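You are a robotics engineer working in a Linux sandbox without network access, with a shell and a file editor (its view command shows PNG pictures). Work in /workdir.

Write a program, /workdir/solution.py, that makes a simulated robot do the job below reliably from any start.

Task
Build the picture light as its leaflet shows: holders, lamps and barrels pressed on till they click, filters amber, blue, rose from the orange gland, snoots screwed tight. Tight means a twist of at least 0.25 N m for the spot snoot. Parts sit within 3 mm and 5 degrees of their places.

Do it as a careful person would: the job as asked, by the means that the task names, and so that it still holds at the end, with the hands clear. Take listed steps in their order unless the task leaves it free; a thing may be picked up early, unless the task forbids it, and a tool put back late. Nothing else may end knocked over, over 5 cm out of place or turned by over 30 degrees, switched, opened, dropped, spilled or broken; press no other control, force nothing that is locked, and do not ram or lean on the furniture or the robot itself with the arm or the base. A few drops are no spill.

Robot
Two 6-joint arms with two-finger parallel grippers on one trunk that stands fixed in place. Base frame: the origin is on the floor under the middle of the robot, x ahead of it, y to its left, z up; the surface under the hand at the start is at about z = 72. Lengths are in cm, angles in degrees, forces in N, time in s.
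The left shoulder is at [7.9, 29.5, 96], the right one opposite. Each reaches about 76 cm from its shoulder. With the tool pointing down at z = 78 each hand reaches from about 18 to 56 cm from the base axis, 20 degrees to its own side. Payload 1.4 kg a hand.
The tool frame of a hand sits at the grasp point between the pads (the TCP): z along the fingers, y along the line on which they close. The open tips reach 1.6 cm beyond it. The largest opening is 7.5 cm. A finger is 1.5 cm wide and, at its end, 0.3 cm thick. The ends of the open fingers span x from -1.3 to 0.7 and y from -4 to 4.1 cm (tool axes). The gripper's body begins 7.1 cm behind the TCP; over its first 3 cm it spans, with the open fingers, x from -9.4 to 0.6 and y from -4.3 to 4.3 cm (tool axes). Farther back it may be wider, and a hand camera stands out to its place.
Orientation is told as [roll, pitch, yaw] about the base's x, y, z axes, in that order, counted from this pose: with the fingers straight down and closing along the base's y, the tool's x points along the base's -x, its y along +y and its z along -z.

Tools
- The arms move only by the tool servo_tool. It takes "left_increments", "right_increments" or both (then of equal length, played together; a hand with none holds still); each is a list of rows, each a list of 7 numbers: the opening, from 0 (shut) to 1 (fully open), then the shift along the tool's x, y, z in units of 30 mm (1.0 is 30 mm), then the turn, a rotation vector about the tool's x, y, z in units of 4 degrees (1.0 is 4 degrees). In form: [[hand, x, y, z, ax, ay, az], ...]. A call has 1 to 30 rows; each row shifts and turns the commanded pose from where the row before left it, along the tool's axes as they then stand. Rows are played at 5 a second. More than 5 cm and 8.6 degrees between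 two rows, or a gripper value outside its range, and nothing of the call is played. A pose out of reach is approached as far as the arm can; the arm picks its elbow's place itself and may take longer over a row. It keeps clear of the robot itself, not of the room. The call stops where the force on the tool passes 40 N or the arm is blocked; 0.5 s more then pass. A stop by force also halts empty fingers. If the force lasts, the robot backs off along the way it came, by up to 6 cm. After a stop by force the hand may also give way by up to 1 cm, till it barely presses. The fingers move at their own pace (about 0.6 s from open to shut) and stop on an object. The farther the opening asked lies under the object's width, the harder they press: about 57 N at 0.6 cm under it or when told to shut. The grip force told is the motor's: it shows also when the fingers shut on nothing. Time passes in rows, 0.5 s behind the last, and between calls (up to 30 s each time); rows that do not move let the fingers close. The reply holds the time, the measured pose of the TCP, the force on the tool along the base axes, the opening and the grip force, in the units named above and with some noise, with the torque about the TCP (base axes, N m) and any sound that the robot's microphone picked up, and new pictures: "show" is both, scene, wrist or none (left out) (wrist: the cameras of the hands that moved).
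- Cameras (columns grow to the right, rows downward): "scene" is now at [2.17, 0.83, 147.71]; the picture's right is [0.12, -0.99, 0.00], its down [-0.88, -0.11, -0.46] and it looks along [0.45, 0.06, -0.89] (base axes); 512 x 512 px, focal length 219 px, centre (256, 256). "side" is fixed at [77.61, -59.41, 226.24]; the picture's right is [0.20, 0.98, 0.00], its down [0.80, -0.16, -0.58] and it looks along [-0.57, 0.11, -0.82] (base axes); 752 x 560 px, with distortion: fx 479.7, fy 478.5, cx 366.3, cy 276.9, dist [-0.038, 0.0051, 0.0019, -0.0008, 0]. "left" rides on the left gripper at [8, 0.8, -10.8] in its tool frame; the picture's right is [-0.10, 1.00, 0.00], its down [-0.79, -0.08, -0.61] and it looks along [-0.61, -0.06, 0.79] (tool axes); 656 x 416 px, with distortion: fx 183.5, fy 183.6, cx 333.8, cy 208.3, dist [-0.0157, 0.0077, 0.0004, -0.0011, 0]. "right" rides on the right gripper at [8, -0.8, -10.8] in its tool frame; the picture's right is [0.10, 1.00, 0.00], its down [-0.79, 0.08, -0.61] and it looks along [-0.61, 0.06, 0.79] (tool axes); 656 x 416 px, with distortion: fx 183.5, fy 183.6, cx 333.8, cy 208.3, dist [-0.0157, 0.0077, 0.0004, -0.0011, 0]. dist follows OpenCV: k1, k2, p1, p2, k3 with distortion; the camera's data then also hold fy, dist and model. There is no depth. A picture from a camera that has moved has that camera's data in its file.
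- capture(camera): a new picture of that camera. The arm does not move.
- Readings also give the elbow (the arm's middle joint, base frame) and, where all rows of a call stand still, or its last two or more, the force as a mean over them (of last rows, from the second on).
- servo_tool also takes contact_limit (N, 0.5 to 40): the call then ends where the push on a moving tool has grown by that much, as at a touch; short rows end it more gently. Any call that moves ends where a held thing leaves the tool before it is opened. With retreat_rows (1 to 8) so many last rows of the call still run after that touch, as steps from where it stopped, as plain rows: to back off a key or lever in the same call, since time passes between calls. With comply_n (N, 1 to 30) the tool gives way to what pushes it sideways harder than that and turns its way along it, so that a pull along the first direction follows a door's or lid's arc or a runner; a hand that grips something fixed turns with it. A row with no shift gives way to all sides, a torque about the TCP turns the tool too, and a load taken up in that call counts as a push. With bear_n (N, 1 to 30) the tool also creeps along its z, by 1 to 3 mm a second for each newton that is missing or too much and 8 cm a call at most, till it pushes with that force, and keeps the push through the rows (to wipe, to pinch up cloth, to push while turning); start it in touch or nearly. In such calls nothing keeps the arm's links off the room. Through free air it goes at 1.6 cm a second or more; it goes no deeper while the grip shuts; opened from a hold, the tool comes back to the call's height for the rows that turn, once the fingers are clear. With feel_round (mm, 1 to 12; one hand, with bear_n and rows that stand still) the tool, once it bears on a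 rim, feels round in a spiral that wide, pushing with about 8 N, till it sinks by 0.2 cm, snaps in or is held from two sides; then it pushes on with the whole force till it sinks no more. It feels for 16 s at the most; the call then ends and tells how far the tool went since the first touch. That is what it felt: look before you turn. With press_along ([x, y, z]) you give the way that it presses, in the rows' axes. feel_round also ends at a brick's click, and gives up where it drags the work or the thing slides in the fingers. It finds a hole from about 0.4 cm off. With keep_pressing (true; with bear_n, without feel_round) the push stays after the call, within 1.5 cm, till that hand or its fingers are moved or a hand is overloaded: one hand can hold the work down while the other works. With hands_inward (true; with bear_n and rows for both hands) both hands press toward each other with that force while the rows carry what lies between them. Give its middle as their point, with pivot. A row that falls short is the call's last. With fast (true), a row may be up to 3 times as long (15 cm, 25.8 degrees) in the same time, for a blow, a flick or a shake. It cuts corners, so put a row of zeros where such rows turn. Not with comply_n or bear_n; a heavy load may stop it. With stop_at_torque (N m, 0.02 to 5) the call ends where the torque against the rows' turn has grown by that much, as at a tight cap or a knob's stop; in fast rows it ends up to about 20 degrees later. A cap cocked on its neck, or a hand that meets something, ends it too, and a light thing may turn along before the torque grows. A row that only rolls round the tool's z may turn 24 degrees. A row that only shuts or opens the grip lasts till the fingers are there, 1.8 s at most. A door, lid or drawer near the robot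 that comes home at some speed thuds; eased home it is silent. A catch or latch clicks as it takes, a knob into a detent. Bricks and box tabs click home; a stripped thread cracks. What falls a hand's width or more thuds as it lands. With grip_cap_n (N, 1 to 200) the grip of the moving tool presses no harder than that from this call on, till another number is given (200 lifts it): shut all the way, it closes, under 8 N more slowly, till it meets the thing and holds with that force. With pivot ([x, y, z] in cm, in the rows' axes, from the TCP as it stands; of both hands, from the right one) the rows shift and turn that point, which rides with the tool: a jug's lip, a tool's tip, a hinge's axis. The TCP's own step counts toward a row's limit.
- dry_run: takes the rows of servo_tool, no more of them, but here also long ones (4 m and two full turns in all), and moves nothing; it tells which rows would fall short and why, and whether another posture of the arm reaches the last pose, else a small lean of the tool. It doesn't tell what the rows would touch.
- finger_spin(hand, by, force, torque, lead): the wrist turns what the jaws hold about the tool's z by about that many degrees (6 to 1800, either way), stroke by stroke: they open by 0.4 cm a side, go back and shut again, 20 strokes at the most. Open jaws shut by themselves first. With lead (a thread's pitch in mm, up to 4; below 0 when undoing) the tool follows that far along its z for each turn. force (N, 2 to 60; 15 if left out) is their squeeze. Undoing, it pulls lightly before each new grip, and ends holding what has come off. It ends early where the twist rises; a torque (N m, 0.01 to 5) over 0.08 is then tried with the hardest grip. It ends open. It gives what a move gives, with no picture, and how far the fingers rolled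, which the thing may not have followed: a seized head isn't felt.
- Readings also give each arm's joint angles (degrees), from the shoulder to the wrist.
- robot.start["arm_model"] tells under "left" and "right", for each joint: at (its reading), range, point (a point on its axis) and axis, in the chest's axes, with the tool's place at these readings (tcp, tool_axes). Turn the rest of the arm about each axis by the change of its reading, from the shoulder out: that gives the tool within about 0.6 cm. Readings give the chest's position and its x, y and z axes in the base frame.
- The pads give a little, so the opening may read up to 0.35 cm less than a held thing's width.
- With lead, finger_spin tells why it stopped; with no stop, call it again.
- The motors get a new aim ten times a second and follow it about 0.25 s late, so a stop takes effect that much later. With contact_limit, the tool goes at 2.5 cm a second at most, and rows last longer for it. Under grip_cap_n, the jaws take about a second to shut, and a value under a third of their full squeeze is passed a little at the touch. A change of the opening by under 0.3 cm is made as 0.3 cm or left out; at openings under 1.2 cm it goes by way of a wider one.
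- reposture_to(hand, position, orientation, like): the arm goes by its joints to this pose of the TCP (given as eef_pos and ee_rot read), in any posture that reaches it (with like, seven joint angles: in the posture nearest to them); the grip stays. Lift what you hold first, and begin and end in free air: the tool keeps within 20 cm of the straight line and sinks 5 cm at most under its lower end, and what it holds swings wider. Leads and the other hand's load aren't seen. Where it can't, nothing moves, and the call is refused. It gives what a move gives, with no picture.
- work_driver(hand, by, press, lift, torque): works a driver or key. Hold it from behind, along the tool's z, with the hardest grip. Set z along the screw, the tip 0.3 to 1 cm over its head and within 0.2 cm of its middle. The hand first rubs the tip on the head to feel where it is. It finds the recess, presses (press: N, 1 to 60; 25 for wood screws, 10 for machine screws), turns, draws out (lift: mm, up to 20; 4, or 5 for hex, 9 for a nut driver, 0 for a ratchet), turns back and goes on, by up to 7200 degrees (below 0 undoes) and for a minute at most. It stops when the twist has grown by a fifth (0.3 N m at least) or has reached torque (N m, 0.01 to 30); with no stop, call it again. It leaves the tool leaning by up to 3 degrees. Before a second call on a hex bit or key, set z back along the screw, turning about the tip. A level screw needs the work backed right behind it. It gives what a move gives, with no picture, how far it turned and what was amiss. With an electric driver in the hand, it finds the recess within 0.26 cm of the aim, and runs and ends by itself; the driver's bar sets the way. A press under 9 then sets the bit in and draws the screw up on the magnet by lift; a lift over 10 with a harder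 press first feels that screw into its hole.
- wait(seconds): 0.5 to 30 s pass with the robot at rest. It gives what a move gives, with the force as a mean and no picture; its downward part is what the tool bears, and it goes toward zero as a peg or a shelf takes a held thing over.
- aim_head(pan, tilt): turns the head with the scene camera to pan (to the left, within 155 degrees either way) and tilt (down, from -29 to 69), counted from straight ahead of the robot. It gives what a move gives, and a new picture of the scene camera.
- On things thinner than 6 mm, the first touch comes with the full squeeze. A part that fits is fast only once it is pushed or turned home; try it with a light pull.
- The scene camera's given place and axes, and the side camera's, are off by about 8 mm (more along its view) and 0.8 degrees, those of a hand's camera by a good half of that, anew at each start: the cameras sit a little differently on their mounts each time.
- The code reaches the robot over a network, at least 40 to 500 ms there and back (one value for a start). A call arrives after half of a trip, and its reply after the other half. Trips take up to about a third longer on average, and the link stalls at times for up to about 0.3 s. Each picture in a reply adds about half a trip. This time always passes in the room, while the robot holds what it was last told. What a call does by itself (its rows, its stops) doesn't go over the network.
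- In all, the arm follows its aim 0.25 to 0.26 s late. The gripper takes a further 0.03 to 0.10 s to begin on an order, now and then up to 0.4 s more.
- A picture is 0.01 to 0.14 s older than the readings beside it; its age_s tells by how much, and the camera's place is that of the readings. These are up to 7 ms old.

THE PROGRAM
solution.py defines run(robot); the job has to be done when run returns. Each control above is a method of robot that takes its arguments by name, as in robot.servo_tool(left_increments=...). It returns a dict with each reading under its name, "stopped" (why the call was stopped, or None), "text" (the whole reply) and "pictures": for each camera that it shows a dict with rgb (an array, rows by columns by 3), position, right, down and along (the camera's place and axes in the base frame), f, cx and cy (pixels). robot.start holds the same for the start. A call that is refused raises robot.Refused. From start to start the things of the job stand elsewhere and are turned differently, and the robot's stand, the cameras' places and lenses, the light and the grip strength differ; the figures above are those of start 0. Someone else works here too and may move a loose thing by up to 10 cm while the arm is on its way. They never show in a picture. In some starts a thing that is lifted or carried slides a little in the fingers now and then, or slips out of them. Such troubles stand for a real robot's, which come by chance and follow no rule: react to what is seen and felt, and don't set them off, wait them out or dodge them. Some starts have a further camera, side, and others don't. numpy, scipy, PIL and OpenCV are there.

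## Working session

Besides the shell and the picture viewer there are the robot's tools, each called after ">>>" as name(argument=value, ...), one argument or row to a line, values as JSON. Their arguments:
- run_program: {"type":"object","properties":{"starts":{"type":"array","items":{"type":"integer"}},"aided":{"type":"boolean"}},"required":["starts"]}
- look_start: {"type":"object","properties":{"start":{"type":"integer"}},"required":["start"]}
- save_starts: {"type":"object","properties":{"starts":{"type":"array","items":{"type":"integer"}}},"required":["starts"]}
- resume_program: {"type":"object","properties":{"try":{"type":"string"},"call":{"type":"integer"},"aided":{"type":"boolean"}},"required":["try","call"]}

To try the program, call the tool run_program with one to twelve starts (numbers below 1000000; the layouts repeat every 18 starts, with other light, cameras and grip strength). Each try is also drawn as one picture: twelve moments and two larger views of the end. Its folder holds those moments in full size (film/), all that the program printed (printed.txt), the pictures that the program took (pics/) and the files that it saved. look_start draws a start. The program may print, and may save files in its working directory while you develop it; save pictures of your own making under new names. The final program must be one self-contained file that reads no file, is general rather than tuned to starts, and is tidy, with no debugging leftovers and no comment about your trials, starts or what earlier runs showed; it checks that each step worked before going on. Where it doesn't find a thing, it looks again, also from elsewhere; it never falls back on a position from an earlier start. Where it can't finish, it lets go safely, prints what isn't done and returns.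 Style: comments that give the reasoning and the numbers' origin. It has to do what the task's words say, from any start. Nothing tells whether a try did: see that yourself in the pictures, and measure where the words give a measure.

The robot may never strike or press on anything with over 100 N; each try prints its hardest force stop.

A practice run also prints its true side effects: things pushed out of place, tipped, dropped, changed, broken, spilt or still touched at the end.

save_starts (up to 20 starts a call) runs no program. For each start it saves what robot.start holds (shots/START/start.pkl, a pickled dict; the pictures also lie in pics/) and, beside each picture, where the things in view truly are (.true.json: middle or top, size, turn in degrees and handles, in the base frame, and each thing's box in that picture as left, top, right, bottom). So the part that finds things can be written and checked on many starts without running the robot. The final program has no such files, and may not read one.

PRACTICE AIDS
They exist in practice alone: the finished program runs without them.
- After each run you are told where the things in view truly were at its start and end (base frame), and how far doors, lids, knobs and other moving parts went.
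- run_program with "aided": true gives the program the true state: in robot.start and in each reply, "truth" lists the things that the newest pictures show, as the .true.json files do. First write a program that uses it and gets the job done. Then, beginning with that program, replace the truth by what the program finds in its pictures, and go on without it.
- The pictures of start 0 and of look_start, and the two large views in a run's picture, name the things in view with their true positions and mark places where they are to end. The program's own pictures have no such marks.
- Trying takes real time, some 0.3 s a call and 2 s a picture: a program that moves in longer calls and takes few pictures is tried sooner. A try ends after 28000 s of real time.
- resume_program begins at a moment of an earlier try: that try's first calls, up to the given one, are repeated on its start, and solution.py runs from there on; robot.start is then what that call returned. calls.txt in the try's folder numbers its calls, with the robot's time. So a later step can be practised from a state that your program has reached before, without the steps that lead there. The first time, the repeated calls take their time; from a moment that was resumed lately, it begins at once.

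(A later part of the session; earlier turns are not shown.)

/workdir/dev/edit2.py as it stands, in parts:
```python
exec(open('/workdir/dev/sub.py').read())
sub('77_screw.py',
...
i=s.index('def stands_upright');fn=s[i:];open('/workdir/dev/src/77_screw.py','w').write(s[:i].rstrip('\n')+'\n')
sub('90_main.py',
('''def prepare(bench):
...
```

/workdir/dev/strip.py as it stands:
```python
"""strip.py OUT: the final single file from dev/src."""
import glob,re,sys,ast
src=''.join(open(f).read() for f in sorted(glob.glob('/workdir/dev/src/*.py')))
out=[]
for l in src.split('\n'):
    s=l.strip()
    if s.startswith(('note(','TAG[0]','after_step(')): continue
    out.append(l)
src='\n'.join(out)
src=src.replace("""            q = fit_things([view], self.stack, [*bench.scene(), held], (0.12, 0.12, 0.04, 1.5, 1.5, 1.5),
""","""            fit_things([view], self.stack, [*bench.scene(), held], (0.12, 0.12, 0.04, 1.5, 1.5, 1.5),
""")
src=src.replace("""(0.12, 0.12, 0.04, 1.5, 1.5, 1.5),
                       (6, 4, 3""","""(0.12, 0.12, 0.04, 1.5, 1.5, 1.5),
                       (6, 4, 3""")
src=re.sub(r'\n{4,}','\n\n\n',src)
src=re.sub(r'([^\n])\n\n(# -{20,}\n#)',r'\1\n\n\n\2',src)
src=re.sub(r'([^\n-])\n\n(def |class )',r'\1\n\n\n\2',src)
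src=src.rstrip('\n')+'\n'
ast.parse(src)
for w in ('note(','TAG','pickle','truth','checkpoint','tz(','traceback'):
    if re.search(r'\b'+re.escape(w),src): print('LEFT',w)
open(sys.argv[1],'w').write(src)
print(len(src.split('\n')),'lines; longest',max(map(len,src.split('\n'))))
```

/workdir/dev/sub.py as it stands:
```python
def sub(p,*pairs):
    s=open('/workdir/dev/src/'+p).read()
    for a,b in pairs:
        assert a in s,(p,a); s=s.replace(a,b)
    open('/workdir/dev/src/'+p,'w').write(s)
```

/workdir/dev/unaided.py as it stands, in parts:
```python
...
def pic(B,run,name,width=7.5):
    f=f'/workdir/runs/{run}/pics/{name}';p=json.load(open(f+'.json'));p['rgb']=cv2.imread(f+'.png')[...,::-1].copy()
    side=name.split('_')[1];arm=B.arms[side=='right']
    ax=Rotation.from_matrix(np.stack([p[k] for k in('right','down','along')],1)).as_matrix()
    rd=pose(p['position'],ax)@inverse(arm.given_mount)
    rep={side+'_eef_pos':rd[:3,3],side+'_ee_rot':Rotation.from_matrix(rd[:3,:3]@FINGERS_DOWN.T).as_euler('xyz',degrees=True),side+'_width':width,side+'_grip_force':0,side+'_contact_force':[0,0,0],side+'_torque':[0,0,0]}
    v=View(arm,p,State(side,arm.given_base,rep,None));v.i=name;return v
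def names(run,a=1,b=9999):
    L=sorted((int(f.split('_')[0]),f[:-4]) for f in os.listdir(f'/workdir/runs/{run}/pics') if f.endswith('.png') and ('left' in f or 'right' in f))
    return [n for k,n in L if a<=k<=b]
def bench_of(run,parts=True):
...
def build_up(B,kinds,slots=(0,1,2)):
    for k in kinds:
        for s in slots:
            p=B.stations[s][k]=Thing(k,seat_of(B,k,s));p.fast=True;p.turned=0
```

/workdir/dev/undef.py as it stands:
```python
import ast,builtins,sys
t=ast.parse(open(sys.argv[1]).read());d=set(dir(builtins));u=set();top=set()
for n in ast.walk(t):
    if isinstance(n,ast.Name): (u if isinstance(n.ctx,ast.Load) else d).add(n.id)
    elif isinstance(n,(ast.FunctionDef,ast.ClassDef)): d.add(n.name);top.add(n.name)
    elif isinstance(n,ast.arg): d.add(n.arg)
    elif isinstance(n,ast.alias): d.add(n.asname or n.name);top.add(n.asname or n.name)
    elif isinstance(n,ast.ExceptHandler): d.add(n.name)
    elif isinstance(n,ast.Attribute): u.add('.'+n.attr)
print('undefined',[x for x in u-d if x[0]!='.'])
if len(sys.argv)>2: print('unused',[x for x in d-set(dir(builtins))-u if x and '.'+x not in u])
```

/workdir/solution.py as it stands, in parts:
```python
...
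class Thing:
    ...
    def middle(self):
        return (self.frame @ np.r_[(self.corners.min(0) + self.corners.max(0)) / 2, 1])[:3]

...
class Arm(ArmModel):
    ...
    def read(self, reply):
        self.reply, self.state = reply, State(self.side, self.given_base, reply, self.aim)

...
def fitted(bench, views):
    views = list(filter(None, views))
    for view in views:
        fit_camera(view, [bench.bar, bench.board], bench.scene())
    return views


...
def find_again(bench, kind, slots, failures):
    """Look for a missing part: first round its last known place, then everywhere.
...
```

```bash
cd /workdir; cut -c1-220 runs/055_start150/out.txt | head -40; python3 dev/strip.py /workdir/solution.py; python3 dev/undef.py solution.py; cp solution.py dev/old/final_v2.py; rm -rf dev/old/src_final_v2; cp -r dev/src dev/old/src_final_v2; diff dev/old/final_v1.py solution.py
```

```text
[11 3517s] LEAN 0 [-0.48  0.36  0.07]
[11 3517s] sweep 3.7 left 35 60 -50
[15 3521s] round [0.95 0.97]
[16 3526s] reach [-0.43  0.11 -0.29] step [-0.02  1.7   0.   -0.62  0.01  0.01] lag [ 0.3   1.4   0.32 -0.87 -0.25 -0.02] lean [-0.    0.79 -0.16]
[17 3531s] reach [-0.11  0.16 -0.02] step [-0.01  1.3   0.   -0.48  0.01  0.01] lag [-0.01  1.4  -0.04 -1.05  0.35  0.04] lean [ 0.17 -0.24  0.14]
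[31 3558s] LEAN 0 [ 0.09  0.06 -0.01]
[31 3558s] upright 0 True
[42 3576s] LEAN 1 [ 0.05 -0.04  0.  ]
[42 3576s] upright 1 True
[51 3591s] LEAN 2 [ 0.04 -0.07  0.01]
[51 3591s] upright 2 True
2828 lines; longest 130
undefined []
7c7
< the program looks again and plans anew.
---
> the program looks again and plans anew. At the end it sees that each spot stands upright.
1206c1206,1207
< Hold = namedtuple("Hold", "frame depth width azimuths", defaults=[np.arange(0, 360, 10)])
---
> # They come opened by `play` more than that, and turned off square by `skew` about the vertical.
> Hold = namedtuple("Hold", "frame depth width azimuths play skew", defaults=[np.arange(0, 360, 10), 2.2, 0])
1306c1307,1313
<     return min(hold.width + 2.2, FULL_OPENING)
---
>     return min(hold.width + hold.play, FULL_OPENING)
> 
> 
> def as_gripped(part, hold):
>     """The loose part's pose once the closing fingers have turned it square to them."""
>     centre = (part.frame @ hold.frame)[:3, 3]
>     return pose(centre, turn(2, hold.skew)) @ pose(-centre) @ part.frame
1460a1468,1480
> def cramped_grasp(bench, part):
>     """The cost, arm, hold and grip of a last way to draw a part out of a corner: with the fingertips, hardly open."""
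>     options = []
>     for usual, skew in product([KINDS[part.kind].hold, *SPARE_HOLDS.get(part.kind, [])], (0, -12, 12, -24, 24)):
>         hold = usual._replace(depth=max(usual.depth, 1.2), play=1.4 + abs(skew) / 30, skew=skew)
>         grips = grips_of(part.kind, hold)
>         # The open fingers must clear the part itself too, so it counts among the things in the way.
>         costs = handling(bench, None, as_gripped(part, hold)[None], grips, hold)[0] + (skew / 20)**2
>         side, k = np.unravel_index(costs.argmin(), costs.shape)
>         options.append((costs.min(), bench.arms[side], hold, grips[k]))
>     return min(options, key=lambda option: option[0])
> 
> 
1667c1687
<     go_above(bench, arm, part.frame @ inverse(grip), APPROACH)
---
>     go_above(bench, arm, as_gripped(part, hold) @ inverse(grip), APPROACH)
1670c1690
<         go_above(bench, arm, part.frame @ inverse(grip), APPROACH)
---
>         go_above(bench, arm, as_gripped(part, hold) @ inverse(grip), APPROACH)
1672c1692
<     reach_for(arm, part.frame @ inverse(grip))
---
>     reach_for(arm, as_gripped(part, hold) @ inverse(grip))
1678c1698
<     grip = inverse(arm.tool) @ part.frame
---
>     grip = inverse(arm.tool) @ as_gripped(part, hold)
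2090a2111,2116
>     def come_to(self, tool):
>         self.arm.opening = FULL_OPENING
>         go_above(self.bench, self.arm, tool, APPROACH)
>         look_round(self.bench, self.arm)
>         reach_for(self.arm, tool)
> 
2094,2097c2120
<         arm.opening = FULL_OPENING
<         go_above(self.bench, arm, self.tools(self.first), APPROACH)
<         look_round(self.bench, arm)
<         reach_for(arm, self.tools(self.first))
---
>         self.come_to(self.tools(self.first))
2109a2133,2170
>     def set_upright(self, offset):
>         """Take the snoot, which stands this far off its axis, and rock its whole stack back onto its seat.
> 
>         A side force that circles and fades frees the holder from the wall of its slot. The push
>         that seats it stays at 18 N, since the robot takes 24 N for a block.
>         """
>         arm, top, rows = self.arm, self.snoot.middle, np.arange(1, 29)[:, None]
>         self.come_to(shifted(self.tools((self.first + self.last) / 2), offset))
>         arm.grip(0)
>         if abs(arm.state.width - self.HOLD.width) > 0.4:
>             raise Trouble("the fingers did not close on the snoot")
>         onset = np.minimum(rows / 4, 1)
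>         anchors = arm.state.joints + onset * (backward(arm.base, shifted(arm.tool, -offset)) - arm.joints)
>         forces = 8 * onset * (1 - rows / 28) * (turn(2, 45 * rows[:, 0]) @ X) - 18 * np.minimum(rows / 8, 1) * Z
>         easing = anchors[-1] + np.outer([13, 7, 2], arm.lead(arm.joints, top, -Z))
>         arm.send(anchors + arm.lead(arm.joints, top, forces), 2)
>         arm.send(easing, 2)
>         let_go(arm)
> 
> 
> def offset_of_snoot(bench, slot):
>     """How far the top of this slot's stack stands off the slot's axis. Three close pictures tell that to 1 mm."""
>     stand_up(bench)
>     stack = list(bench.stations[slot].values())
>     views = views_of(bench, stack[-1].middle, 17, lean=25)
>     if len(views) < 2:
>         raise Trouble("the spot cannot be looked at")
>     # Screwing may have slid the bar, so it is found anew on the board before the stack is judged by it.
>     for view in views:
>         view.place()
>         fit_camera(view, [bench.board], bench.scene())
>     find_bar(bench, views, 1.5)
>     for view in views:
>         fit_camera(view, [bench.bar], bench.scene())
>     upright = stack[-1].middle
>     fit_things(views, stack, bench.scene(), (0.05, 0.05, 0.04, 3, 3, 1.5), (8, 6, 4, 3, 2, 1.5), stack[0].frame @ pose(0.6 * Z))
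>     return (stack[-1].middle - upright) * [1, 1, 0]
> 
2479a2541,2546
> def refit_loose(bench, views, parts):
>     """Fit these parts anew, since one that was pushed aside masks what lies next to it. Returns those that are gone."""
>     seen = [(part, best_views(views, part.middle, 4)) for part in parts if not perched(part)]
>     return [part for part, own in seen if len(own) > 1 and not recognise(bench, own, part, least_likeness(part))]
> 
> 
2487a2555
>         refit_loose(bench, views, [part for part in bench.loose if np.linalg.norm((part.middle - near)[:2]) < 12])
2496,2498c2564,2568
<         if failures:  # it may have been taken for another toppled part
<             bench.loose = [part for part in bench.loose if part.frame[2, 2] > 0.9]
<         find_parts(bench, fitted(bench, overview(bench, (0, 40, -40)[failures % 3])), None, least_score)
---
>         views = fitted(bench, overview(bench, (0, 40, -40)[failures % 3]))
>         if failures:  # it may have been taken for another toppled part, or lie where another one was
>             gone = refit_loose(bench, views, bench.loose)
>             bench.loose = [part for part in bench.loose if part.frame[2, 2] > 0.9 and part not in gone]
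>         find_parts(bench, views, None, least_score)
2546a2617,2618
>             cost, arm, hold, grip = cramped_grasp(self.bench, plan.part)
>         if cost == np.inf:
2700a2773,2787
> def stands_upright(bench, slot):
>     """See that a finished spot stands upright, and right it if not: screwing may lever a holder up on one side."""
>     for attempt in range(4):
>         try:
>             offset = offset_of_snoot(bench, slot)
>             if np.linalg.norm(offset) < 0.2:  # the 3 mm allowed, less the pictures' error
>                 return True
>             if attempt < 3:
>                 Screwing(bench, slot).set_upright(offset)
>         except SETBACKS as trouble:
>             print(f"Setback with a leaning spot: {trouble}.")
>             back_off(bench)
>     return False
> 
> 
2730c2817,2818
<     return None
---
>     askew = [colour for colour, slot in zip(FILTERS, order) if not stands_upright(bench, slot)]
>     return f"not seen to stand upright: the {' and the '.join(askew)} spot" if askew else None
```

```bash
cd /workdir; python3 - <<'EOF'
exec(open('/workdir/dev/sub.py').read())
sub('90_main.py',('and right it if not: screwing may lever a holder up on one side."""','and right it if not. A clicked holder can stick at a tilt."""'))
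EOF
cat > dev/t71.py <<'EOF'
exec(open('/workdir/dev/unaided.py').read())
run='049_start144';B=bench_of(run);note=print
B.loose=[p for p in B.loose if p.kind not in('holder','lamp')];build_up(B,['holder']);build_up(B,['lamp'],(0,1))
V=fitted(B,[pic(B,run,k,2.0) for k in names(run,360,375)])
W=fitted(B,[pic(B,run,k,2.0) for k in names(run,380,423)])
keep=[(p,p.frame) for p in B.loose]
views_of=lambda *a,**k:list(V[:3]);overview=lambda *a:W;fitted=lambda b,v:v
for near,fails in ((np.array([45,22,75.]),0),(None,1)):
    B.loose=[p for p,f in keep]
    for p,f in keep: p.frame=f
    B.last_place=near;find_again(B,'lamp',[2],fails);print('=>',B.missing,[(p.kind,p.middle.round(1)) for p in B.loose if p.kind=='lamp'],len(B.loose),len(keep))
EOF
time python3 dev/t71.py 2>&1 | cut -c1-160 | tail -30; python3 dev/strip.py /workdir/solution.py; python3 dev/undef.py solution.py; cp solution.py dev/old/final_v2.py; rm -rf dev/old/src_final_v2; cp -r dev/src dev/old/src_final_v2; grep -n -i -E "start [0-9]|trial|earlier run|debug|TODO" solution.py
```

```text
seen 3 0.69 [ 0.18 -1.13 -0.  ] [-0.13 -0.13 -0.  ]
socket fits [(np.float64(0.1), np.float64(0.0), np.float64(0.15)), (np.float64(0.07), np.float64(13.0), np.float64(0.38))]
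on socket? 2 0.34
on holder? 2 0.74 0.41 0.2
lying? [45.01 21.38 73.2 ] 0.75 lamp 0.8 ('lamp', 179)
=> [] [('lamp', array([45. , 21.4, 75. ]))] 10 9
seen 3 0.71 [-0.01  0.05 -0.03] [ 0.   -0.02 -0.  ]
seen 4 0.67 [ 0.02  0.03 -0.07] [-0.04  0.11 -0.  ]
seen 4 0.83 [-0.01 -0.02 -0.13] [-0.13  0.43  0.  ]
seen 4 0.74 [-0.06 -0.07 -0.02] [ 0.06  0.07 -0.  ]
seen 4 0.59 [ 0.48 -1.42 -0.09] [ 0.08  0.01 -0.  ]
seen 4 0.8 [ 0.01 -0.07  0.02] [-0.01 -0.02  0.  ]
seen 4 0.78 [-0.   -0.02  0.05] [ 0.02 -0.02 -0.  ]
seen 4 0.57 [0.03 0.01 0.05] [0.01 0.11 0.  ]
lying? [45.61 21.44 73.2 ] 0.44 lamp 0.75 ('lamp', 179)
=> [] [('lamp', array([45. , 21.4, 75. ]))] 10 9
2828 lines; longest 130
undefined []
real	0m18.067s
user	0m20.844s
sys	0m0.583s
```

>>> run_program(
  starts=[156,157,158,159,160,161,162,163,164,165,166,167],
  aided=false,
)

```text
start 156: the program ran to its end; ended at 2123 s after 990 calls; force stops 0; side effects: none; picture: runs/056_start156/film.png
truly, at the start (base frame, cm): ceiling bar middle [44.9, 1.0, 74.5], turned -89.0 degrees; amber filter middle [55.2, 4.7, 73.9], turned 18.0 degrees; blue filter middle [27.9, -3.3, 73.9], turned -94.0 degrees; rose filter middle [35.6, 14.9, 73.9], turned 169.0 degrees; lamp holder middle [33.7, -34.7, 76.3], turned -89.0 degrees; spot lamp middle [56.6, 14.5, 75.0], turned -44.0 degrees; spot barrel middle [31.2, -24.7, 75.7], turned 172.0 degrees; spot snoot middle [31.8, 36.5, 75.0], turned -10.0 degrees; lamp holder middle [47.5, -49.9, 75.0], turned 109.0 degrees; spot lamp middle [28.8, 10.0, 75.0], turned 48.0 degrees; spot barrel middle [43.2, -24.1, 75.7], turned -35.0 degrees; spot snoot middle [40.8, 41.3, 74.7], turned -121.0 degrees; lamp holder middle [53.7, -25.8, 76.2], turned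 -103.0 degrees; spot lamp middle [56.5, 24.6, 75.0], turned -86.0 degrees; spot barrel middle [56.4, -17.2, 75.7], turned 49.0 degrees; spot snoot middle [54.7, 34.6, 75.0], turned -141.0 degrees
truly, at the end (base frame, cm): ceiling bar middle [44.9, 1.0, 74.5], turned -89.0 degrees; amber filter middle [44.7, 11.1, 84.7], turned 37.0 degrees; blue filter middle [44.8, 0.2, 84.7], turned -67.0 degrees; rose filter middle [45.1, -10.9, 84.7], turned 132.0 degrees; lamp holder middle [45.1, -10.9, 77.6], turned -90.0 degrees; spot lamp middle [44.7, 11.1, 81.4], turned -92.0 degrees; spot barrel middle [44.7, 11.1, 82.1], turned -173.0 degrees; spot snoot middle [44.7, 11.1, 85.6], turned -97.0 degrees; lamp holder middle [44.7, 11.1, 77.6], turned -90.0 degrees; spot lamp middle [45.1, -10.9, 81.5], turned 87.0 degrees; spot barrel middle [45.1, -10.9, 82.1], turned -28.0 degrees; spot snoot middle [45.0, -10.9, 85.6], turned 76.0 degrees; lamp holder middle [44.9, 0.1, 77.6], turned -90.0 degrees; spot lamp middle [44.9, 0.1, 81.4], turned -90.0 degrees; spot barrel middle [44.9, 0.1, 82.1], turned 77.0 degrees; spot snoot middle [44.9, 0.1, 85.6], turned 167.0 degrees
The picture light is built.

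start 157: the program ran to its end; ended at 2029 s after 956 calls; force stops 0; side effects: none; picture: runs/056_start157/film.png
truly, at the start (base frame, cm): ceiling bar middle [38.5, -3.4, 74.5], turned -93.0 degrees; amber filter middle [31.0, -2.8, 73.9], turned 9.0 degrees; blue filter middle [23.7, -12.5, 73.9], turned 44.0 degrees; rose filter middle [29.8, 16.7, 73.9], turned -92.0 degrees; lamp holder middle [24.8, -38.2, 76.3], turned -93.0 degrees; spot lamp middle [23.8, 26.3, 75.0], turned 52.0 degrees; spot barrel middle [23.0, -23.8, 75.7], turned 20.0 degrees; spot snoot middle [31.7, 32.5, 75.0], turned -95.0 degrees; lamp holder middle [34.2, -38.6, 76.3], turned -93.0 degrees; spot lamp middle [49.1, 33.6, 75.0], turned 42.0 degrees; spot barrel middle [39.9, -28.5, 75.7], turned -159.0 degrees; spot snoot middle [41.8, 28.1, 75.0], turned -5.0 degrees; lamp holder middle [44.4, -49.0, 73.9], turned 10.0 degrees; spot lamp middle [46.8, 21.3, 75.1], turned -93.0 degrees; spot barrel middle [47.6, -14.8, 75.7], turned 130.0 degrees; spot snoot middle [49.7, 8.3, 75.0], turned -39.0 degrees
truly, at the end (base frame, cm): ceiling bar middle [38.4, -3.3, 74.5], turned -93.0 degrees; amber filter middle [39.0, 6.8, 84.7], turned 14.0 degrees; blue filter middle [38.4, -4.2, 84.7], turned 86.0 degrees; rose filter middle [37.7, -15.1, 84.7], turned -138.0 degrees; lamp holder middle [38.4, -4.2, 77.6], turned -94.0 degrees; spot barrel middle [37.8, -15.2, 82.1], turned 51.0 degrees; spot snoot middle [39.0, 6.8, 85.6], turned 147.0 degrees; lamp holder middle [37.8, -15.2, 77.7], turned -94.0 degrees; spot lamp middle [38.4, -4.2, 81.4], turned -92.0 degrees; spot barrel middle [39.0, 6.8, 82.1], turned -105.0 degrees; spot snoot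 middle [38.4, -4.2, 85.6], turned -67.0 degrees; lamp holder middle [39.0, 6.8, 77.6], turned 86.0 degrees; spot lamp middle [37.8, -15.2, 81.5], turned -94.0 degrees; spot barrel middle [38.4, -4.2, 82.1], turned 121.0 degrees; spot snoot middle [37.7, -15.1, 85.6], turned -108.0 degrees; bag sealer cord middle [26.4, 58.7, 86.4]
Setback with the snoot: the snoot is not where it was.
The picture light is built.

start 158: the program ran to its end; ended at 2285 s after 983 calls; force stops 0; side effects: none; picture: runs/056_start158/film.png
truly, at the start (base frame, cm): ceiling bar middle [45.2, 0.9, 74.5], turned -89.0 degrees; amber filter middle [55.9, -11.4, 73.9], turned -169.0 degrees; blue filter middle [32.0, -7.0, 73.9], turned -155.0 degrees; rose filter middle [32.1, 4.8, 73.9], turned 67.0 degrees; lamp holder middle [29.6, -39.3, 76.2], turned -67.0 degrees; spot lamp middle [30.9, 17.8, 75.0], turned -66.0 degrees; spot barrel middle [32.8, -19.7, 75.7], turned -69.0 degrees; spot snoot middle [33.3, 37.4, 75.0], turned -2.0 degrees; lamp holder middle [45.4, -44.0, 73.9], turned -32.0 degrees; spot lamp middle [55.4, 43.5, 73.3], turned -168.0 degrees; spot barrel middle [38.2, -28.4, 75.7], turned -32.0 degrees; spot snoot middle [41.7, 40.7, 74.8], turned 90.0 degrees; lamp holder middle [57.4, -23.7, 76.2], turned -63.0 degrees; spot lamp middle [55.2, 12.3, 75.0], turned 106.0 degrees; spot barrel middle [56.5, 3.4, 75.7], turned -85.0 degrees; spot snoot middle [55.7, 19.6, 75.0], turned -95.0 degrees
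truly, at the end (base frame, cm): ceiling bar middle [45.2, 0.8, 74.5], turned -89.0 degrees; amber filter middle [45.0, 11.0, 84.7], turned 146.0 degrees; blue filter middle [45.2, 0.0, 84.7], turned -89.0 degrees; rose filter middle [45.5, -11.1, 84.7], turned 22.0 degrees; lamp holder middle [45.4, -11.1, 77.6], turned -90.0 degrees; spot lamp middle [45.2, -0.1, 81.4], turned -91.0 degrees; spot barrel middle [45.4, -11.1, 82.1], turned -88.0 degrees; spot snoot middle [45.0, 11.0, 85.6], turned -24.0 degrees; lamp holder middle [45.0, 10.9, 77.6], turned 90.0 degrees; spot lamp middle [45.4, -11.1, 81.4], turned 87.0 degrees; spot barrel middle [45.2, -0.1, 82.1], turned 2.0 degrees; spot snoot middle [45.4, -11.1, 85.6], turned -47.0 degrees; lamp holder middle [45.2, -0.1, 77.6], turned -90.0 degrees; spot lamp middle [45.0, 10.9, 81.4], turned 88.0 degrees; spot barrel middle [45.0, 10.9, 82.1], turned -115.0 degrees; spot snoot middle [45.2, -0.1, 85.6], turned -75.0 degrees
Setback with the barrel: stopped in row 6 (left hand): the held thing left the tool; the commanded pose is now the measured one.
Setback with the blue: the blue does not find its socket.
Setback with the snoot: no clear way leads there.
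The picture light is built.

start 159: the program ran to its end; ended at 2178 s after 990 calls; force stops 0; side effects: none; picture: runs/056_start159/film.png
truly, at the start (base frame, cm): ceiling bar middle [35.6, -2.1, 74.5], turned -91.0 degrees; amber filter middle [47.0, -17.3, 73.9], turned -99.0 degrees; blue filter middle [19.2, -2.7, 73.9], turned -129.0 degrees; rose filter middle [47.6, 15.2, 73.9], turned -168.0 degrees; lamp holder middle [22.8, -37.2, 76.3], turned -91.0 degrees; spot lamp middle [25.2, 12.8, 75.0], turned 79.0 degrees; spot barrel middle [22.1, -24.4, 75.7], turned 128.0 degrees; spot snoot middle [24.4, 31.8, 75.0], turned 179.0 degrees; lamp holder middle [34.4, -56.5, 74.6], turned 169.0 degrees; spot lamp middle [29.3, 1.3, 75.0], turned 0.0 degrees; spot barrel middle [32.6, -24.2, 75.7], turned -47.0 degrees; spot snoot middle [33.2, 33.8, 75.0], turned 171.0 degrees; lamp holder middle [41.8, -37.6, 76.3], turned -91.0 degrees; spot lamp middle [35.8, 26.2, 75.0], turned -154.0 degrees; spot barrel middle [43.1, -28.2, 75.7], turned 118.0 degrees; spot snoot middle [42.2, 35.9, 75.0], turned 115.0 degrees
truly, at the end (base frame, cm): ceiling bar middle [35.5, -2.1, 74.5], turned -91.0 degrees; amber filter middle [35.8, 8.1, 84.7], turned -95.0 degrees; blue filter middle [35.5, -3.0, 84.7], turned -64.0 degrees; rose filter middle [35.2, -14.0, 84.7], turned 156.0 degrees; lamp holder middle [35.5, -3.0, 77.6], turned -92.0 degrees; spot barrel middle [35.2, -14.0, 82.1], turned 147.0 degrees; spot snoot middle [35.8, 8.1, 85.6], turned 64.0 degrees; lamp holder middle [35.8, 8.0, 77.6], turned -93.0 degrees; spot lamp middle [35.2, -14.0, 81.4], turned -94.0 degrees; spot barrel middle [35.5, -3.0, 82.1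], turned -23.0 degrees; spot snoot middle [35.5, -3.0, 85.6], turned 85.0 degrees; lamp holder middle [35.2, -14.0, 77.6], turned -92.0 degrees; spot lamp middle [35.8, 8.0, 81.5], turned -92.0 degrees; spot barrel middle [35.8, 8.0, 82.1], turned 169.0 degrees; spot snoot middle [35.2, -14.0, 85.6], turned 10.0 degrees; bag sealer cord middle [21.4, 58.7, 86.4]
Setback with the holder: no clear way leads there.
Setback with the barrel: the fingers did not close on the barrel as planned.
Setback with the blue: the fingers did not close on the blue as planned.
Setback with the snoot: no clear way leads there.
The picture light is built.

start 160: the program ran to its end; ended at 1868 s after 928 calls; force stops 0; side effects: none; picture: runs/056_start160/film.png
truly, at the start (base frame, cm): ceiling bar middle [40.7, 6.0, 74.5], turned -92.0 degrees; amber filter middle [28.6, 1.8, 73.9], turned -167.0 degrees; blue filter middle [26.0, -9.6, 73.9], turned 64.0 degrees; rose filter middle [49.9, 1.4, 73.9], turned -96.0 degrees; lamp holder middle [27.7, -29.0, 76.3], turned -92.0 degrees; spot lamp middle [30.6, 22.8, 75.0], turned -72.0 degrees; spot barrel middle [30.3, -20.5, 75.7], turned -17.0 degrees; spot snoot middle [26.8, 38.8, 75.0], turned -157.0 degrees; lamp holder middle [51.5, -7.5, 76.2], turned 46.0 degrees; spot lamp middle [31.4, 13.9, 75.0], turned -155.0 degrees; spot barrel middle [37.4, -20.3, 75.7], turned -92.0 degrees; spot snoot middle [40.2, 46.0, 74.8], turned -32.0 degrees; lamp holder middle [54.7, -38.3, 73.9], turned 149.0 degrees; spot lamp middle [46.3, 35.5, 75.0], turned -117.0 degrees; spot barrel middle [46.8, -16.3, 75.7], turned -146.0 degrees; spot snoot middle [49.2, 12.2, 75.0], turned -20.0 degrees
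truly, at the end (base frame, cm): ceiling bar middle [40.7, 6.1, 74.5], turned -92.0 degrees; amber filter middle [41.1, 16.2, 84.7], turned -102.0 degrees; blue filter middle [40.7, 5.1, 84.7], turned 92.0 degrees; rose filter middle [40.3, -5.8, 84.7], turned -147.0 degrees; lamp holder middle [40.3, -5.8, 77.6], turned -93.0 degrees; spot lamp middle [40.7, 5.1, 81.4], turned -94.0 degrees; spot barrel middle [41.0, 16.2, 82.1], turned 14.0 degrees; spot snoot middle [40.7, 5.1, 85.6], turned 89.0 degrees; lamp holder middle [40.7, 5.1, 77.6], turned 87.0 degrees; spot lamp middle [40.3, -5.8, 81.5], turned 86.0 degrees; spot barrel middle [40.7, 5.1, 82.1], turned -60.0 degrees; spot snoot middle [40.3, -5.8, 85.6], turned -163.0 degrees; lamp holder middle [41.0, 16.1, 77.6], turned -93.0 degrees; spot lamp middle [41.0, 16.2, 81.5], turned -91.0 degrees; spot barrel middle [40.3, -5.8, 82.1], turned -107.0 degrees; spot snoot middle [41.0, 16.2, 85.6], turned -48.0 degrees
Setback with the holder: something lies under the holder.
Setback with the holder: the holder is not where it was.
The picture light is built.

start 161: the program ran to its end; ended at 1982 s after 998 calls; force stops 0; side effects: none; picture: runs/056_start161/film.png
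truly, at the start (base frame, cm): ceiling bar middle [46.0, 10.9, 74.5], turned -90.0 degrees; amber filter middle [29.7, 9.8, 73.9], turned -45.0 degrees; blue filter middle [38.1, -1.8, 73.9], turned 19.0 degrees; rose filter middle [34.0, 19.9, 73.9], turned -90.0 degrees; lamp holder middle [30.1, -34.7, 74.6], turned -97.0 degrees; spot lamp middle [30.2, 45.9, 75.0], turned -153.0 degrees; spot barrel middle [38.5, -12.4, 75.7], turned -46.0 degrees; spot snoot middle [35.5, 27.9, 75.0], turned -62.0 degrees; lamp holder middle [40.2, -34.3, 74.6], turned 92.0 degrees; spot lamp middle [57.1, 30.4, 75.0], turned 102.0 degrees; spot barrel middle [54.7, -31.5, 75.3], turned 22.0 degrees; spot snoot middle [41.6, 47.3, 75.0], turned 120.0 degrees; lamp holder middle [57.9, -5.6, 76.2], turned -108.0 degrees; spot lamp middle [54.2, 11.5, 75.0], turned 34.0 degrees; spot barrel middle [51.4, -18.1, 75.7], turned -125.0 degrees; spot snoot middle [51.6, 42.1, 75.0], turned 153.0 degrees
truly, at the end (base frame, cm): ceiling bar middle [45.9, 10.9, 74.5], turned -90.0 degrees; amber filter middle [45.9, 21.2, 84.7], turned 0.0 degrees; blue filter middle [45.9, 10.1, 84.7], turned -20.0 degrees; rose filter middle [45.8, -0.9, 84.7], turned -125.0 degrees; lamp holder middle [45.9, 21.1, 77.6], turned -91.0 degrees; spot lamp middle [45.9, 21.1, 81.5], turned 88.0 degrees; spot barrel middle [45.9, 21.1, 82.1], turned -7.0 degrees; spot snoot middle [45.9, 10.1, 85.6], turned -82.0 degrees; lamp holder middle [45.9, 10.0, 77.6], turned 89.0 degrees; spot lamp middle [45.9, -1.0, 81.5], turned 92.0 degrees; spot barrel middle [45.9, 10.0, 82.1], turned 40.0 degrees; spot snoot middle [45.9, 21.1, 85.6], turned 71.0 degrees; lamp holder middle [45.9, -1.0, 77.6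], turned -91.0 degrees; spot barrel middle [45.9, -1.0, 82.1], turned -100.0 degrees; spot snoot middle [45.9, -1.0, 85.6], turned 80.0 degrees; pastel box middle [29.0, -42.5, 73.1], turned -3.0 degrees
Setback with the holder: the hand is held up on its way.
The picture light is built.

start 162: the program ran to its end; ended at 2212 s after 1023 calls; force stops 0; side effects: none; picture: runs/056_start162/film.png
truly, at the start (base frame, cm): ceiling bar middle [34.9, 5.8, 74.5], turned -89.0 degrees; amber filter middle [19.8, 2.1, 73.9], turned -14.0 degrees; blue filter middle [21.2, -6.7, 73.9], turned 89.0 degrees; rose filter middle [45.9, 1.7, 73.9], turned -91.0 degrees; lamp holder middle [22.2, -23.4, 76.2], turned -104.0 degrees; spot lamp middle [47.1, 29.6, 75.0], turned 62.0 degrees; spot barrel middle [18.5, -14.5, 75.7], turned 82.0 degrees; spot snoot middle [19.5, 43.2, 75.0], turned 11.0 degrees; lamp holder middle [45.6, -9.6, 76.2], turned -64.0 degrees; spot lamp middle [25.7, 22.6, 75.0], turned 7.0 degrees; spot barrel middle [35.8, -20.1, 75.7], turned 172.0 degrees; spot snoot middle [46.1, 18.2, 75.0], turned 43.0 degrees; lamp holder middle [40.8, -38.0, 73.9], turned 178.0 degrees; spot lamp middle [21.7, 16.5, 75.0], turned 169.0 degrees; spot barrel middle [46.1, -23.7, 75.7], turned -113.0 degrees; spot snoot middle [36.0, 36.7, 75.0], turned 105.0 degrees
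truly, at the end (base frame, cm): ceiling bar middle [34.8, 5.9, 74.5], turned -89.0 degrees; amber filter middle [34.7, 15.9, 84.7], turned 70.0 degrees; blue filter middle [34.9, 5.0, 84.7], turned 152.0 degrees; rose filter middle [35.0, -6.0, 84.7], turned -130.0 degrees; lamp holder middle [35.0, -6.0, 77.6], turned -90.0 degrees; spot lamp middle [35.0, -6.0, 81.5], turned 92.0 degrees; spot barrel middle [34.7, 16.0, 82.1], turned 38.0 degrees; spot snoot middle [35.0, -6.0, 85.6], turned 112.0 degrees; lamp holder middle [34.9, 4.9, 77.6], turned -90.0 degrees; spot lamp middle [34.9, 4.9, 81.4], turned -92.0 degrees; spot barrel middle [35.0, -6.0, 82.1], turned -160.0 degrees; spot snoot middle [34.7, 16.0, 85.6], turned 90.0 degrees; lamp holder middle [34.7, 16.0, 77.6], turned 90.0 degrees; spot barrel middle [34.9, 5.0, 82.1], turned -77.0 degrees; spot snoot middle [34.9, 5.0, 85.6], turned 10.0 degrees; fern stamp middle [30.0, -47.3, 73.2], turned -94.0 degrees
Setback with the barrel: the robot will not take its hand there.
Setback with the amber: the amber does not find its socket.
The picture light is built.

start 163: the program ran to its end; ended at 2075 s after 1090 calls; force stops 0; side effects: none; picture: runs/056_start163/film.png
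truly, at the start (base frame, cm): ceiling bar middle [46.3, 7.6, 74.5], turned 95.0 degrees; amber filter middle [37.4, -14.3, 73.9], turned -2.0 degrees; blue filter middle [31.4, -2.6, 73.9], turned 70.0 degrees; rose filter middle [24.3, 5.0, 73.9], turned 133.0 degrees; lamp holder middle [28.7, -24.7, 76.2], turned -20.0 degrees; spot lamp middle [24.2, 20.2, 75.0], turned -142.0 degrees; spot barrel middle [28.7, -12.9, 75.7], turned 116.0 degrees; spot snoot middle [24.5, 37.9, 75.0], turned -171.0 degrees; lamp holder middle [47.2, -25.0, 76.2], turned -117.0 degrees; spot lamp middle [36.9, 25.9, 75.0], turned -144.0 degrees; spot barrel middle [48.6, -14.0, 75.7], turned 3.0 degrees; spot snoot middle [38.5, 40.5, 75.0], turned 180.0 degrees; lamp holder middle [46.2, -36.0, 76.2], turned 164.0 degrees; spot lamp middle [30.9, 45.7, 73.3], turned -180.0 degrees; spot barrel middle [35.9, 7.1, 75.7], turned 119.0 degrees; spot snoot middle [51.1, 40.7, 75.0], turned -45.0 degrees
truly, at the end (base frame, cm): ceiling bar middle [46.2, 7.6, 74.5], turned 95.0 degrees; amber filter middle [47.2, -2.5, 84.7], turned 9.0 degrees; blue filter middle [46.2, 8.5, 84.7], turned 109.0 degrees; rose filter middle [45.0, 19.4, 84.7], turned -133.0 degrees; lamp holder middle [46.2, 8.4, 77.6], turned 94.0 degrees; spot barrel middle [46.2, 8.4, 82.1], turned 158.0 degrees; spot snoot middle [45.0, 19.4, 85.6], turned -99.0 degrees; lamp holder middle [45.1, 19.4, 77.6], turned -85.0 degrees; spot barrel middle [47.2, -2.5, 82.1], turned 24.0 degrees; spot snoot middle [46.2, 8.4, 85.6], turned 126.0 degrees; lamp holder middle [47.2, -2.5, 77.6], turned -86.0 degrees; spot lamp middle [47.2, -2.5, 81.4], turned 93.0 degrees; spot barrel middle [45.0, 19.4, 82.1],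 turned -118.0 degrees; spot snoot middle [47.2, -2.5, 85.6], turned -111.0 degrees; bag sealer plug middle [22.0, 65.3, 93.8], turned 180.0 degrees; pastel box middle [24.0, -47.3, 73.1], turned -2.0 degrees
Setback with the holder: the holder does not find its socket.
Setback with the barrel: the barrel does not find its socket.
The picture light is built.

start 164: the program ran to its end; ended at 1728 s after 997 calls; force stops 0; side effects: light holder1 on the floor; light holder1 is still touched; picture: runs/056_start164/film.png
truly, at the start (base frame, cm): ceiling bar middle [49.2, -1.8, 74.5], turned -92.0 degrees; amber filter middle [39.7, -5.0, 73.9], turned -83.0 degrees; blue filter middle [34.6, -14.9, 73.9], turned 1.0 degrees; rose filter middle [40.6, 8.2, 73.9], turned 99.0 degrees; lamp holder middle [36.6, -44.4, 74.4], turned 134.0 degrees; spot lamp middle [59.4, 14.1, 75.0], turned -118.0 degrees; spot barrel middle [32.8, -23.3, 75.7], turned 161.0 degrees; spot snoot middle [35.1, 35.5, 75.0], turned 80.0 degrees; lamp holder middle [46.0, -45.7, 73.9], turned 178.0 degrees; spot lamp middle [38.7, 15.2, 75.0], turned -124.0 degrees; spot barrel middle [46.0, -28.1, 75.7], turned -92.0 degrees; spot snoot middle [46.4, 31.4, 75.0], turned 168.0 degrees; lamp holder middle [60.8, -18.1, 76.2], turned -19.0 degrees; spot lamp middle [60.9, 1.3, 75.0], turned 122.0 degrees; spot barrel middle [58.4, -29.2, 75.7], turned -121.0 degrees; spot snoot middle [54.9, 33.8, 75.0], turned 169.0 degrees
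truly, at the end (base frame, cm): ceiling bar middle [48.4, -2.3, 74.5], turned -90.0 degrees; amber filter middle [39.7, -5.0, 73.9], turned -83.0 degrees; blue filter middle [34.6, -14.9, 73.9], turned 1.0 degrees; rose filter middle [40.6, 8.2, 73.9], turned 99.0 degrees; lamp holder middle [48.3, 7.8, 77.7], turned -90.0 degrees; spot lamp middle [59.4, 14.1, 75.0], turned -118.0 degrees; spot barrel middle [32.8, -23.3, 75.7], turned 161.0 degrees; spot snoot middle [35.1, 35.5, 75.0], turned 80.0 degrees; lamp holder middle [13.9, 11.4, 7.0], turned -175.0 degrees; spot lamp middle [38.7, 15.2, 75.0], turned -124.0 degrees; spot barrel middle [46.0, -28.1, 75.7], turned -92.0 degrees; spot snoot middle [46.4, 31.4, 75.0], turned 168.0 degrees; lamp holder middle [48.5, -14.2, 77.7], turned -90.0 degrees; spot lamp middle [60.9, 1.3, 75.0], turned 122.0 degrees; spot barrel middle [58.4, -29.2, 75.7], turned -121.0 degrees; spot snoot middle [54.9, 33.8, 75.0], turned 169.0 degrees
Setback with the holder: the holder is not where it was.
Setback with the holder: the holder does not find its socket.
Setback with the holder: stopped in row 5 (right hand): the held thing left the tool; the commanded pose is now the measured one.
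Setback with the holder: no holder was found.
Setback with the holder: no holder was found.
Setback with the holder: no holder was found.
Setback with the holder: no holder was found.
Setback with the holder: no holder was found.
Setback with the holder: no holder was found.
Setback with the holder: no holder was found.
Setback with the holder: no holder was found.
Setback with the holder: no holder was found.
Setback with the holder: no holder was found.
Setback with the holder: no holder was found.
Setback with the holder: no holder was found.
Not done: still to mount: 1 x holder, 3 x lamp, 3 x barrel, 1 x amber, 1 x blue, 1 x rose, 3 x snoot (no holder was found).

start 165: the program ran to its end; ended at 3239 s after 1438 calls; force stops 0; side effects: none; picture: runs/056_start165/film.png
truly, at the start (base frame, cm): ceiling bar middle [50.0, 0.9, 74.5], turned -91.0 degrees; amber filter middle [37.9, -1.9, 73.9], turned 17.0 degrees; blue filter middle [60.7, -14.2, 73.9], turned 167.0 degrees; rose filter middle [39.8, 16.3, 73.9], turned -142.0 degrees; lamp holder middle [39.0, -18.2, 76.2], turned -12.0 degrees; spot lamp middle [51.0, 21.5, 74.5], turned 21.0 degrees; spot barrel middle [37.1, 5.4, 75.7], turned -11.0 degrees; spot snoot middle [37.8, 37.1, 75.0], turned -169.0 degrees; lamp holder middle [42.1, -27.0, 75.1], turned 6.0 degrees; spot lamp middle [32.5, 13.1, 75.0], turned 18.0 degrees; spot barrel middle [46.2, -21.0, 75.7], turned 88.0 degrees; spot snoot middle [50.5, 41.4, 74.6], turned 87.0 degrees; lamp holder middle [60.8, -44.9, 74.6], turned -84.0 degrees; spot lamp middle [62.8, 14.5, 75.0], turned -168.0 degrees; spot barrel middle [54.6, -24.9, 75.7], turned -118.0 degrees; spot snoot middle [59.1, 35.1, 75.0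], turned -66.0 degrees
truly, at the end (base frame, cm): ceiling bar middle [49.9, 0.9, 74.5], turned -91.0 degrees; amber filter middle [50.1, 11.1, 84.7], turned 40.0 degrees; blue filter middle [49.9, 0.1, 84.7], turned 177.0 degrees; rose filter middle [49.6, -10.9, 84.7], turned 180.0 degrees; lamp holder middle [49.6, -11.0, 77.6], turned 88.0 degrees; spot barrel middle [50.1, 11.1, 82.1], turned 20.0 degrees; spot snoot middle [50.1, 11.1, 85.6], turned 156.0 degrees; lamp holder middle [50.1, 11.1, 77.6], turned -92.0 degrees; spot lamp middle [49.6, -11.0, 81.5], turned -93.0 degrees; spot barrel middle [49.6, -11.0, 82.1], turned 41.0 degrees; spot snoot middle [49.6, -11.0, 85.6], turned -79.0 degrees; lamp holder middle [49.9, 0.0, 77.6], turned -92.0 degrees; spot lamp middle [50.1, 11.1, 81.4], turned -90.0 degrees; spot barrel middle [49.9, 0.0, 82.1], turned -103.0 degrees; spot snoot middle [49.9, 0.0, 85.6], turned -100.0 degrees; bag sealer plug middle [32.0, 60.3, 93.8], turned 180.0 degrees
Setback with the holder: the holder is not where it was.
Setback with the holder: the fingers did not close on the holder as planned.
Setback with the holder: no holder was found.
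Setback with the holder: no holder was found.
Setback with the holder: no holder was found.
The picture light is built.

start 166: the program ran to its end; ended at 1922 s after 894 calls; force stops 0; side effects: none; picture: runs/056_start166/film.png
truly, at the start (base frame, cm): ceiling bar middle [45.2, 6.3, 74.5], turned -89.0 degrees; amber filter middle [56.2, 19.9, 73.9], turned -113.0 degrees; blue filter middle [32.2, -12.3, 73.9], turned 166.0 degrees; rose filter middle [31.8, 3.0, 73.9], turned 58.0 degrees; lamp holder middle [33.7, -29.3, 76.3], turned -89.0 degrees; spot lamp middle [30.9, 24.3, 75.0], turned -36.0 degrees; spot barrel middle [29.3, -22.0, 75.7], turned 117.0 degrees; spot snoot middle [28.5, 45.9, 74.6], turned -27.0 degrees; lamp holder middle [48.1, -21.4, 76.2], turned 113.0 degrees; spot lamp middle [55.8, 7.8, 75.0], turned 34.0 degrees; spot barrel middle [57.2, -19.4, 75.7], turned 38.0 degrees; spot snoot middle [42.1, 39.8, 75.0], turned -179.0 degrees; lamp holder middle [40.8, -19.3, 76.2], turned 88.0 degrees; spot lamp middle [41.2, 26.9, 74.5], turned -170.0 degrees; spot barrel middle [54.6, -11.2, 75.7], turned 48.0 degrees; spot snoot middle [53.4, 42.1, 75.0], turned -24.0 degrees
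truly, at the end (base frame, cm): ceiling bar middle [45.1, 6.3, 74.5], turned -89.0 degrees; amber filter middle [44.9, 16.4, 84.7], turned -117.0 degrees; blue filter middle [45.1, 5.5, 84.7], turned -171.0 degrees; rose filter middle [45.2, -5.6, 84.7], turned 17.0 degrees; lamp holder middle [45.0, 16.4, 77.6], turned -90.0 degrees; spot lamp middle [45.1, 5.4, 81.4], turned -89.0 degrees; spot barrel middle [45.0, 16.4, 82.1], turned 157.0 degrees; spot snoot middle [45.2, -5.6, 85.6], turned 162.0 degrees; lamp holder middle [45.3, -5.6, 77.6], turned 90.0 degrees; spot lamp middle [45.0, 16.4, 81.4], turned 89.0 degrees; spot barrel middle [45.1, 5.4, 82.1], turned 62.0 degrees; spot snoot middle [45.0, 16.4, 85.6], turned 123.0 degrees; lamp holder middle [45.1, 5.4, 77.6], turned 90.0 degrees; spot lamp middle [45.2, -5.6, 81.5], turned -93.0 degrees; spot barrel middle [45.2, -5.6, 82.1], turned 58.0 degrees; spot snoot middle [45.1, 5.4, 85.6], turned -89.0 degrees
The picture light is built.

start 167: the program ran to its end; ended at 1879 s after 899 calls; force stops 0; side effects: none; picture: runs/056_start167/film.png
truly, at the start (base frame, cm): ceiling bar middle [43.7, 0.4, 74.5], turned -93.0 degrees; amber filter middle [33.0, 4.7, 73.9], turned 34.0 degrees; blue filter middle [35.4, 14.9, 73.9], turned 102.0 degrees; rose filter middle [31.7, -16.8, 73.9], turned -95.0 degrees; lamp holder middle [32.0, -3.4, 76.2], turned 66.0 degrees; spot lamp middle [48.9, 33.4, 75.0], turned 76.0 degrees; spot barrel middle [38.6, -24.1, 75.7], turned -7.0 degrees; spot snoot middle [41.2, 40.7, 74.7], turned -128.0 degrees; lamp holder middle [39.4, -34.9, 76.3], turned -93.0 degrees; spot lamp middle [56.6, 21.0, 75.0], turned 28.0 degrees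; spot barrel middle [28.9, -45.3, 74.4], turned -3.0 degrees; spot snoot middle [56.0, 34.6, 75.0], turned 166.0 degrees; lamp holder middle [55.0, -17.9, 76.2], turned 66.0 degrees; spot lamp middle [34.8, 21.3, 75.0], turned 95.0 degrees; spot barrel middle [51.4, -30.0, 75.7], turned -159.0 degrees; spot snoot middle [54.5, 9.9, 75.0], turned 149.0 degrees
truly, at the end (base frame, cm): ceiling bar middle [43.7, 0.3, 74.5], turned -93.0 degrees; amber filter middle [44.2, 10.5, 84.7], turned 48.0 degrees; blue filter middle [43.7, -0.6, 84.7], turned 98.0 degrees; rose filter middle [43.0, -11.6, 84.7], turned -110.0 degrees; lamp holder middle [44.2, 10.4, 77.6], turned 86.0 degrees; spot lamp middle [43.6, -0.6, 81.4], turned 85.0 degrees; spot barrel middle [43.6, -0.6, 82.1], turned 21.0 degrees; spot snoot middle [43.0, -11.6, 85.6], turned 31.0 degrees; lamp holder middle [43.0, -11.6, 77.6], turned -94.0 degrees; spot lamp middle [44.2, 10.4, 81.4], turned 86.0 degrees; spot barrel middle [44.2, 10.4, 82.1], turned 107.0 degrees; spot snoot middle [43.6, -0.6, 85.6], turned 113.0 degrees; lamp holder middle [43.6, -0.6, 77.6], turned 86.0 degrees; spot lamp middle [43.0, -11.6, 81.4], turned 88.0 degrees; spot barrel middle [43.0, -11.6, 82.1], turned -137.0 degrees; spot snoot middle [44.2, 10.4, 85.6], turned 163.0 degrees
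Setback with the holder: the holder is not where it was.
The picture light is built.
```

```bash
cd /workdir; ls runs/056_start164 runs/056_start164/film | head -40; grep -n -E "reposture" runs/056_start164/calls.txt | awk '{print $2}' | tr '\n' ' '; echo; cmp solution.py dev/old/final_v2.py && echo same
```

```text
runs/056_start164:
calls.txt
film
film.png
pics
printed.txt
solution.py

runs/056_start164/film:
00_0s.png
01_38s.png
02_89s.png
03_171s.png
04_245s.png
05_341s.png
06_522s.png
07_744s.png
08_933s.png
09_1151s.png
10_1459s.png
11_1728s.png
0.8 1.7 398.9 399.7 427.9 428.8 491.5 492.4 677.0 677.8 743.4 744.3 748.2 749.1 753.1 753.9 757.3 758.2 761.5 762.4 
same
```

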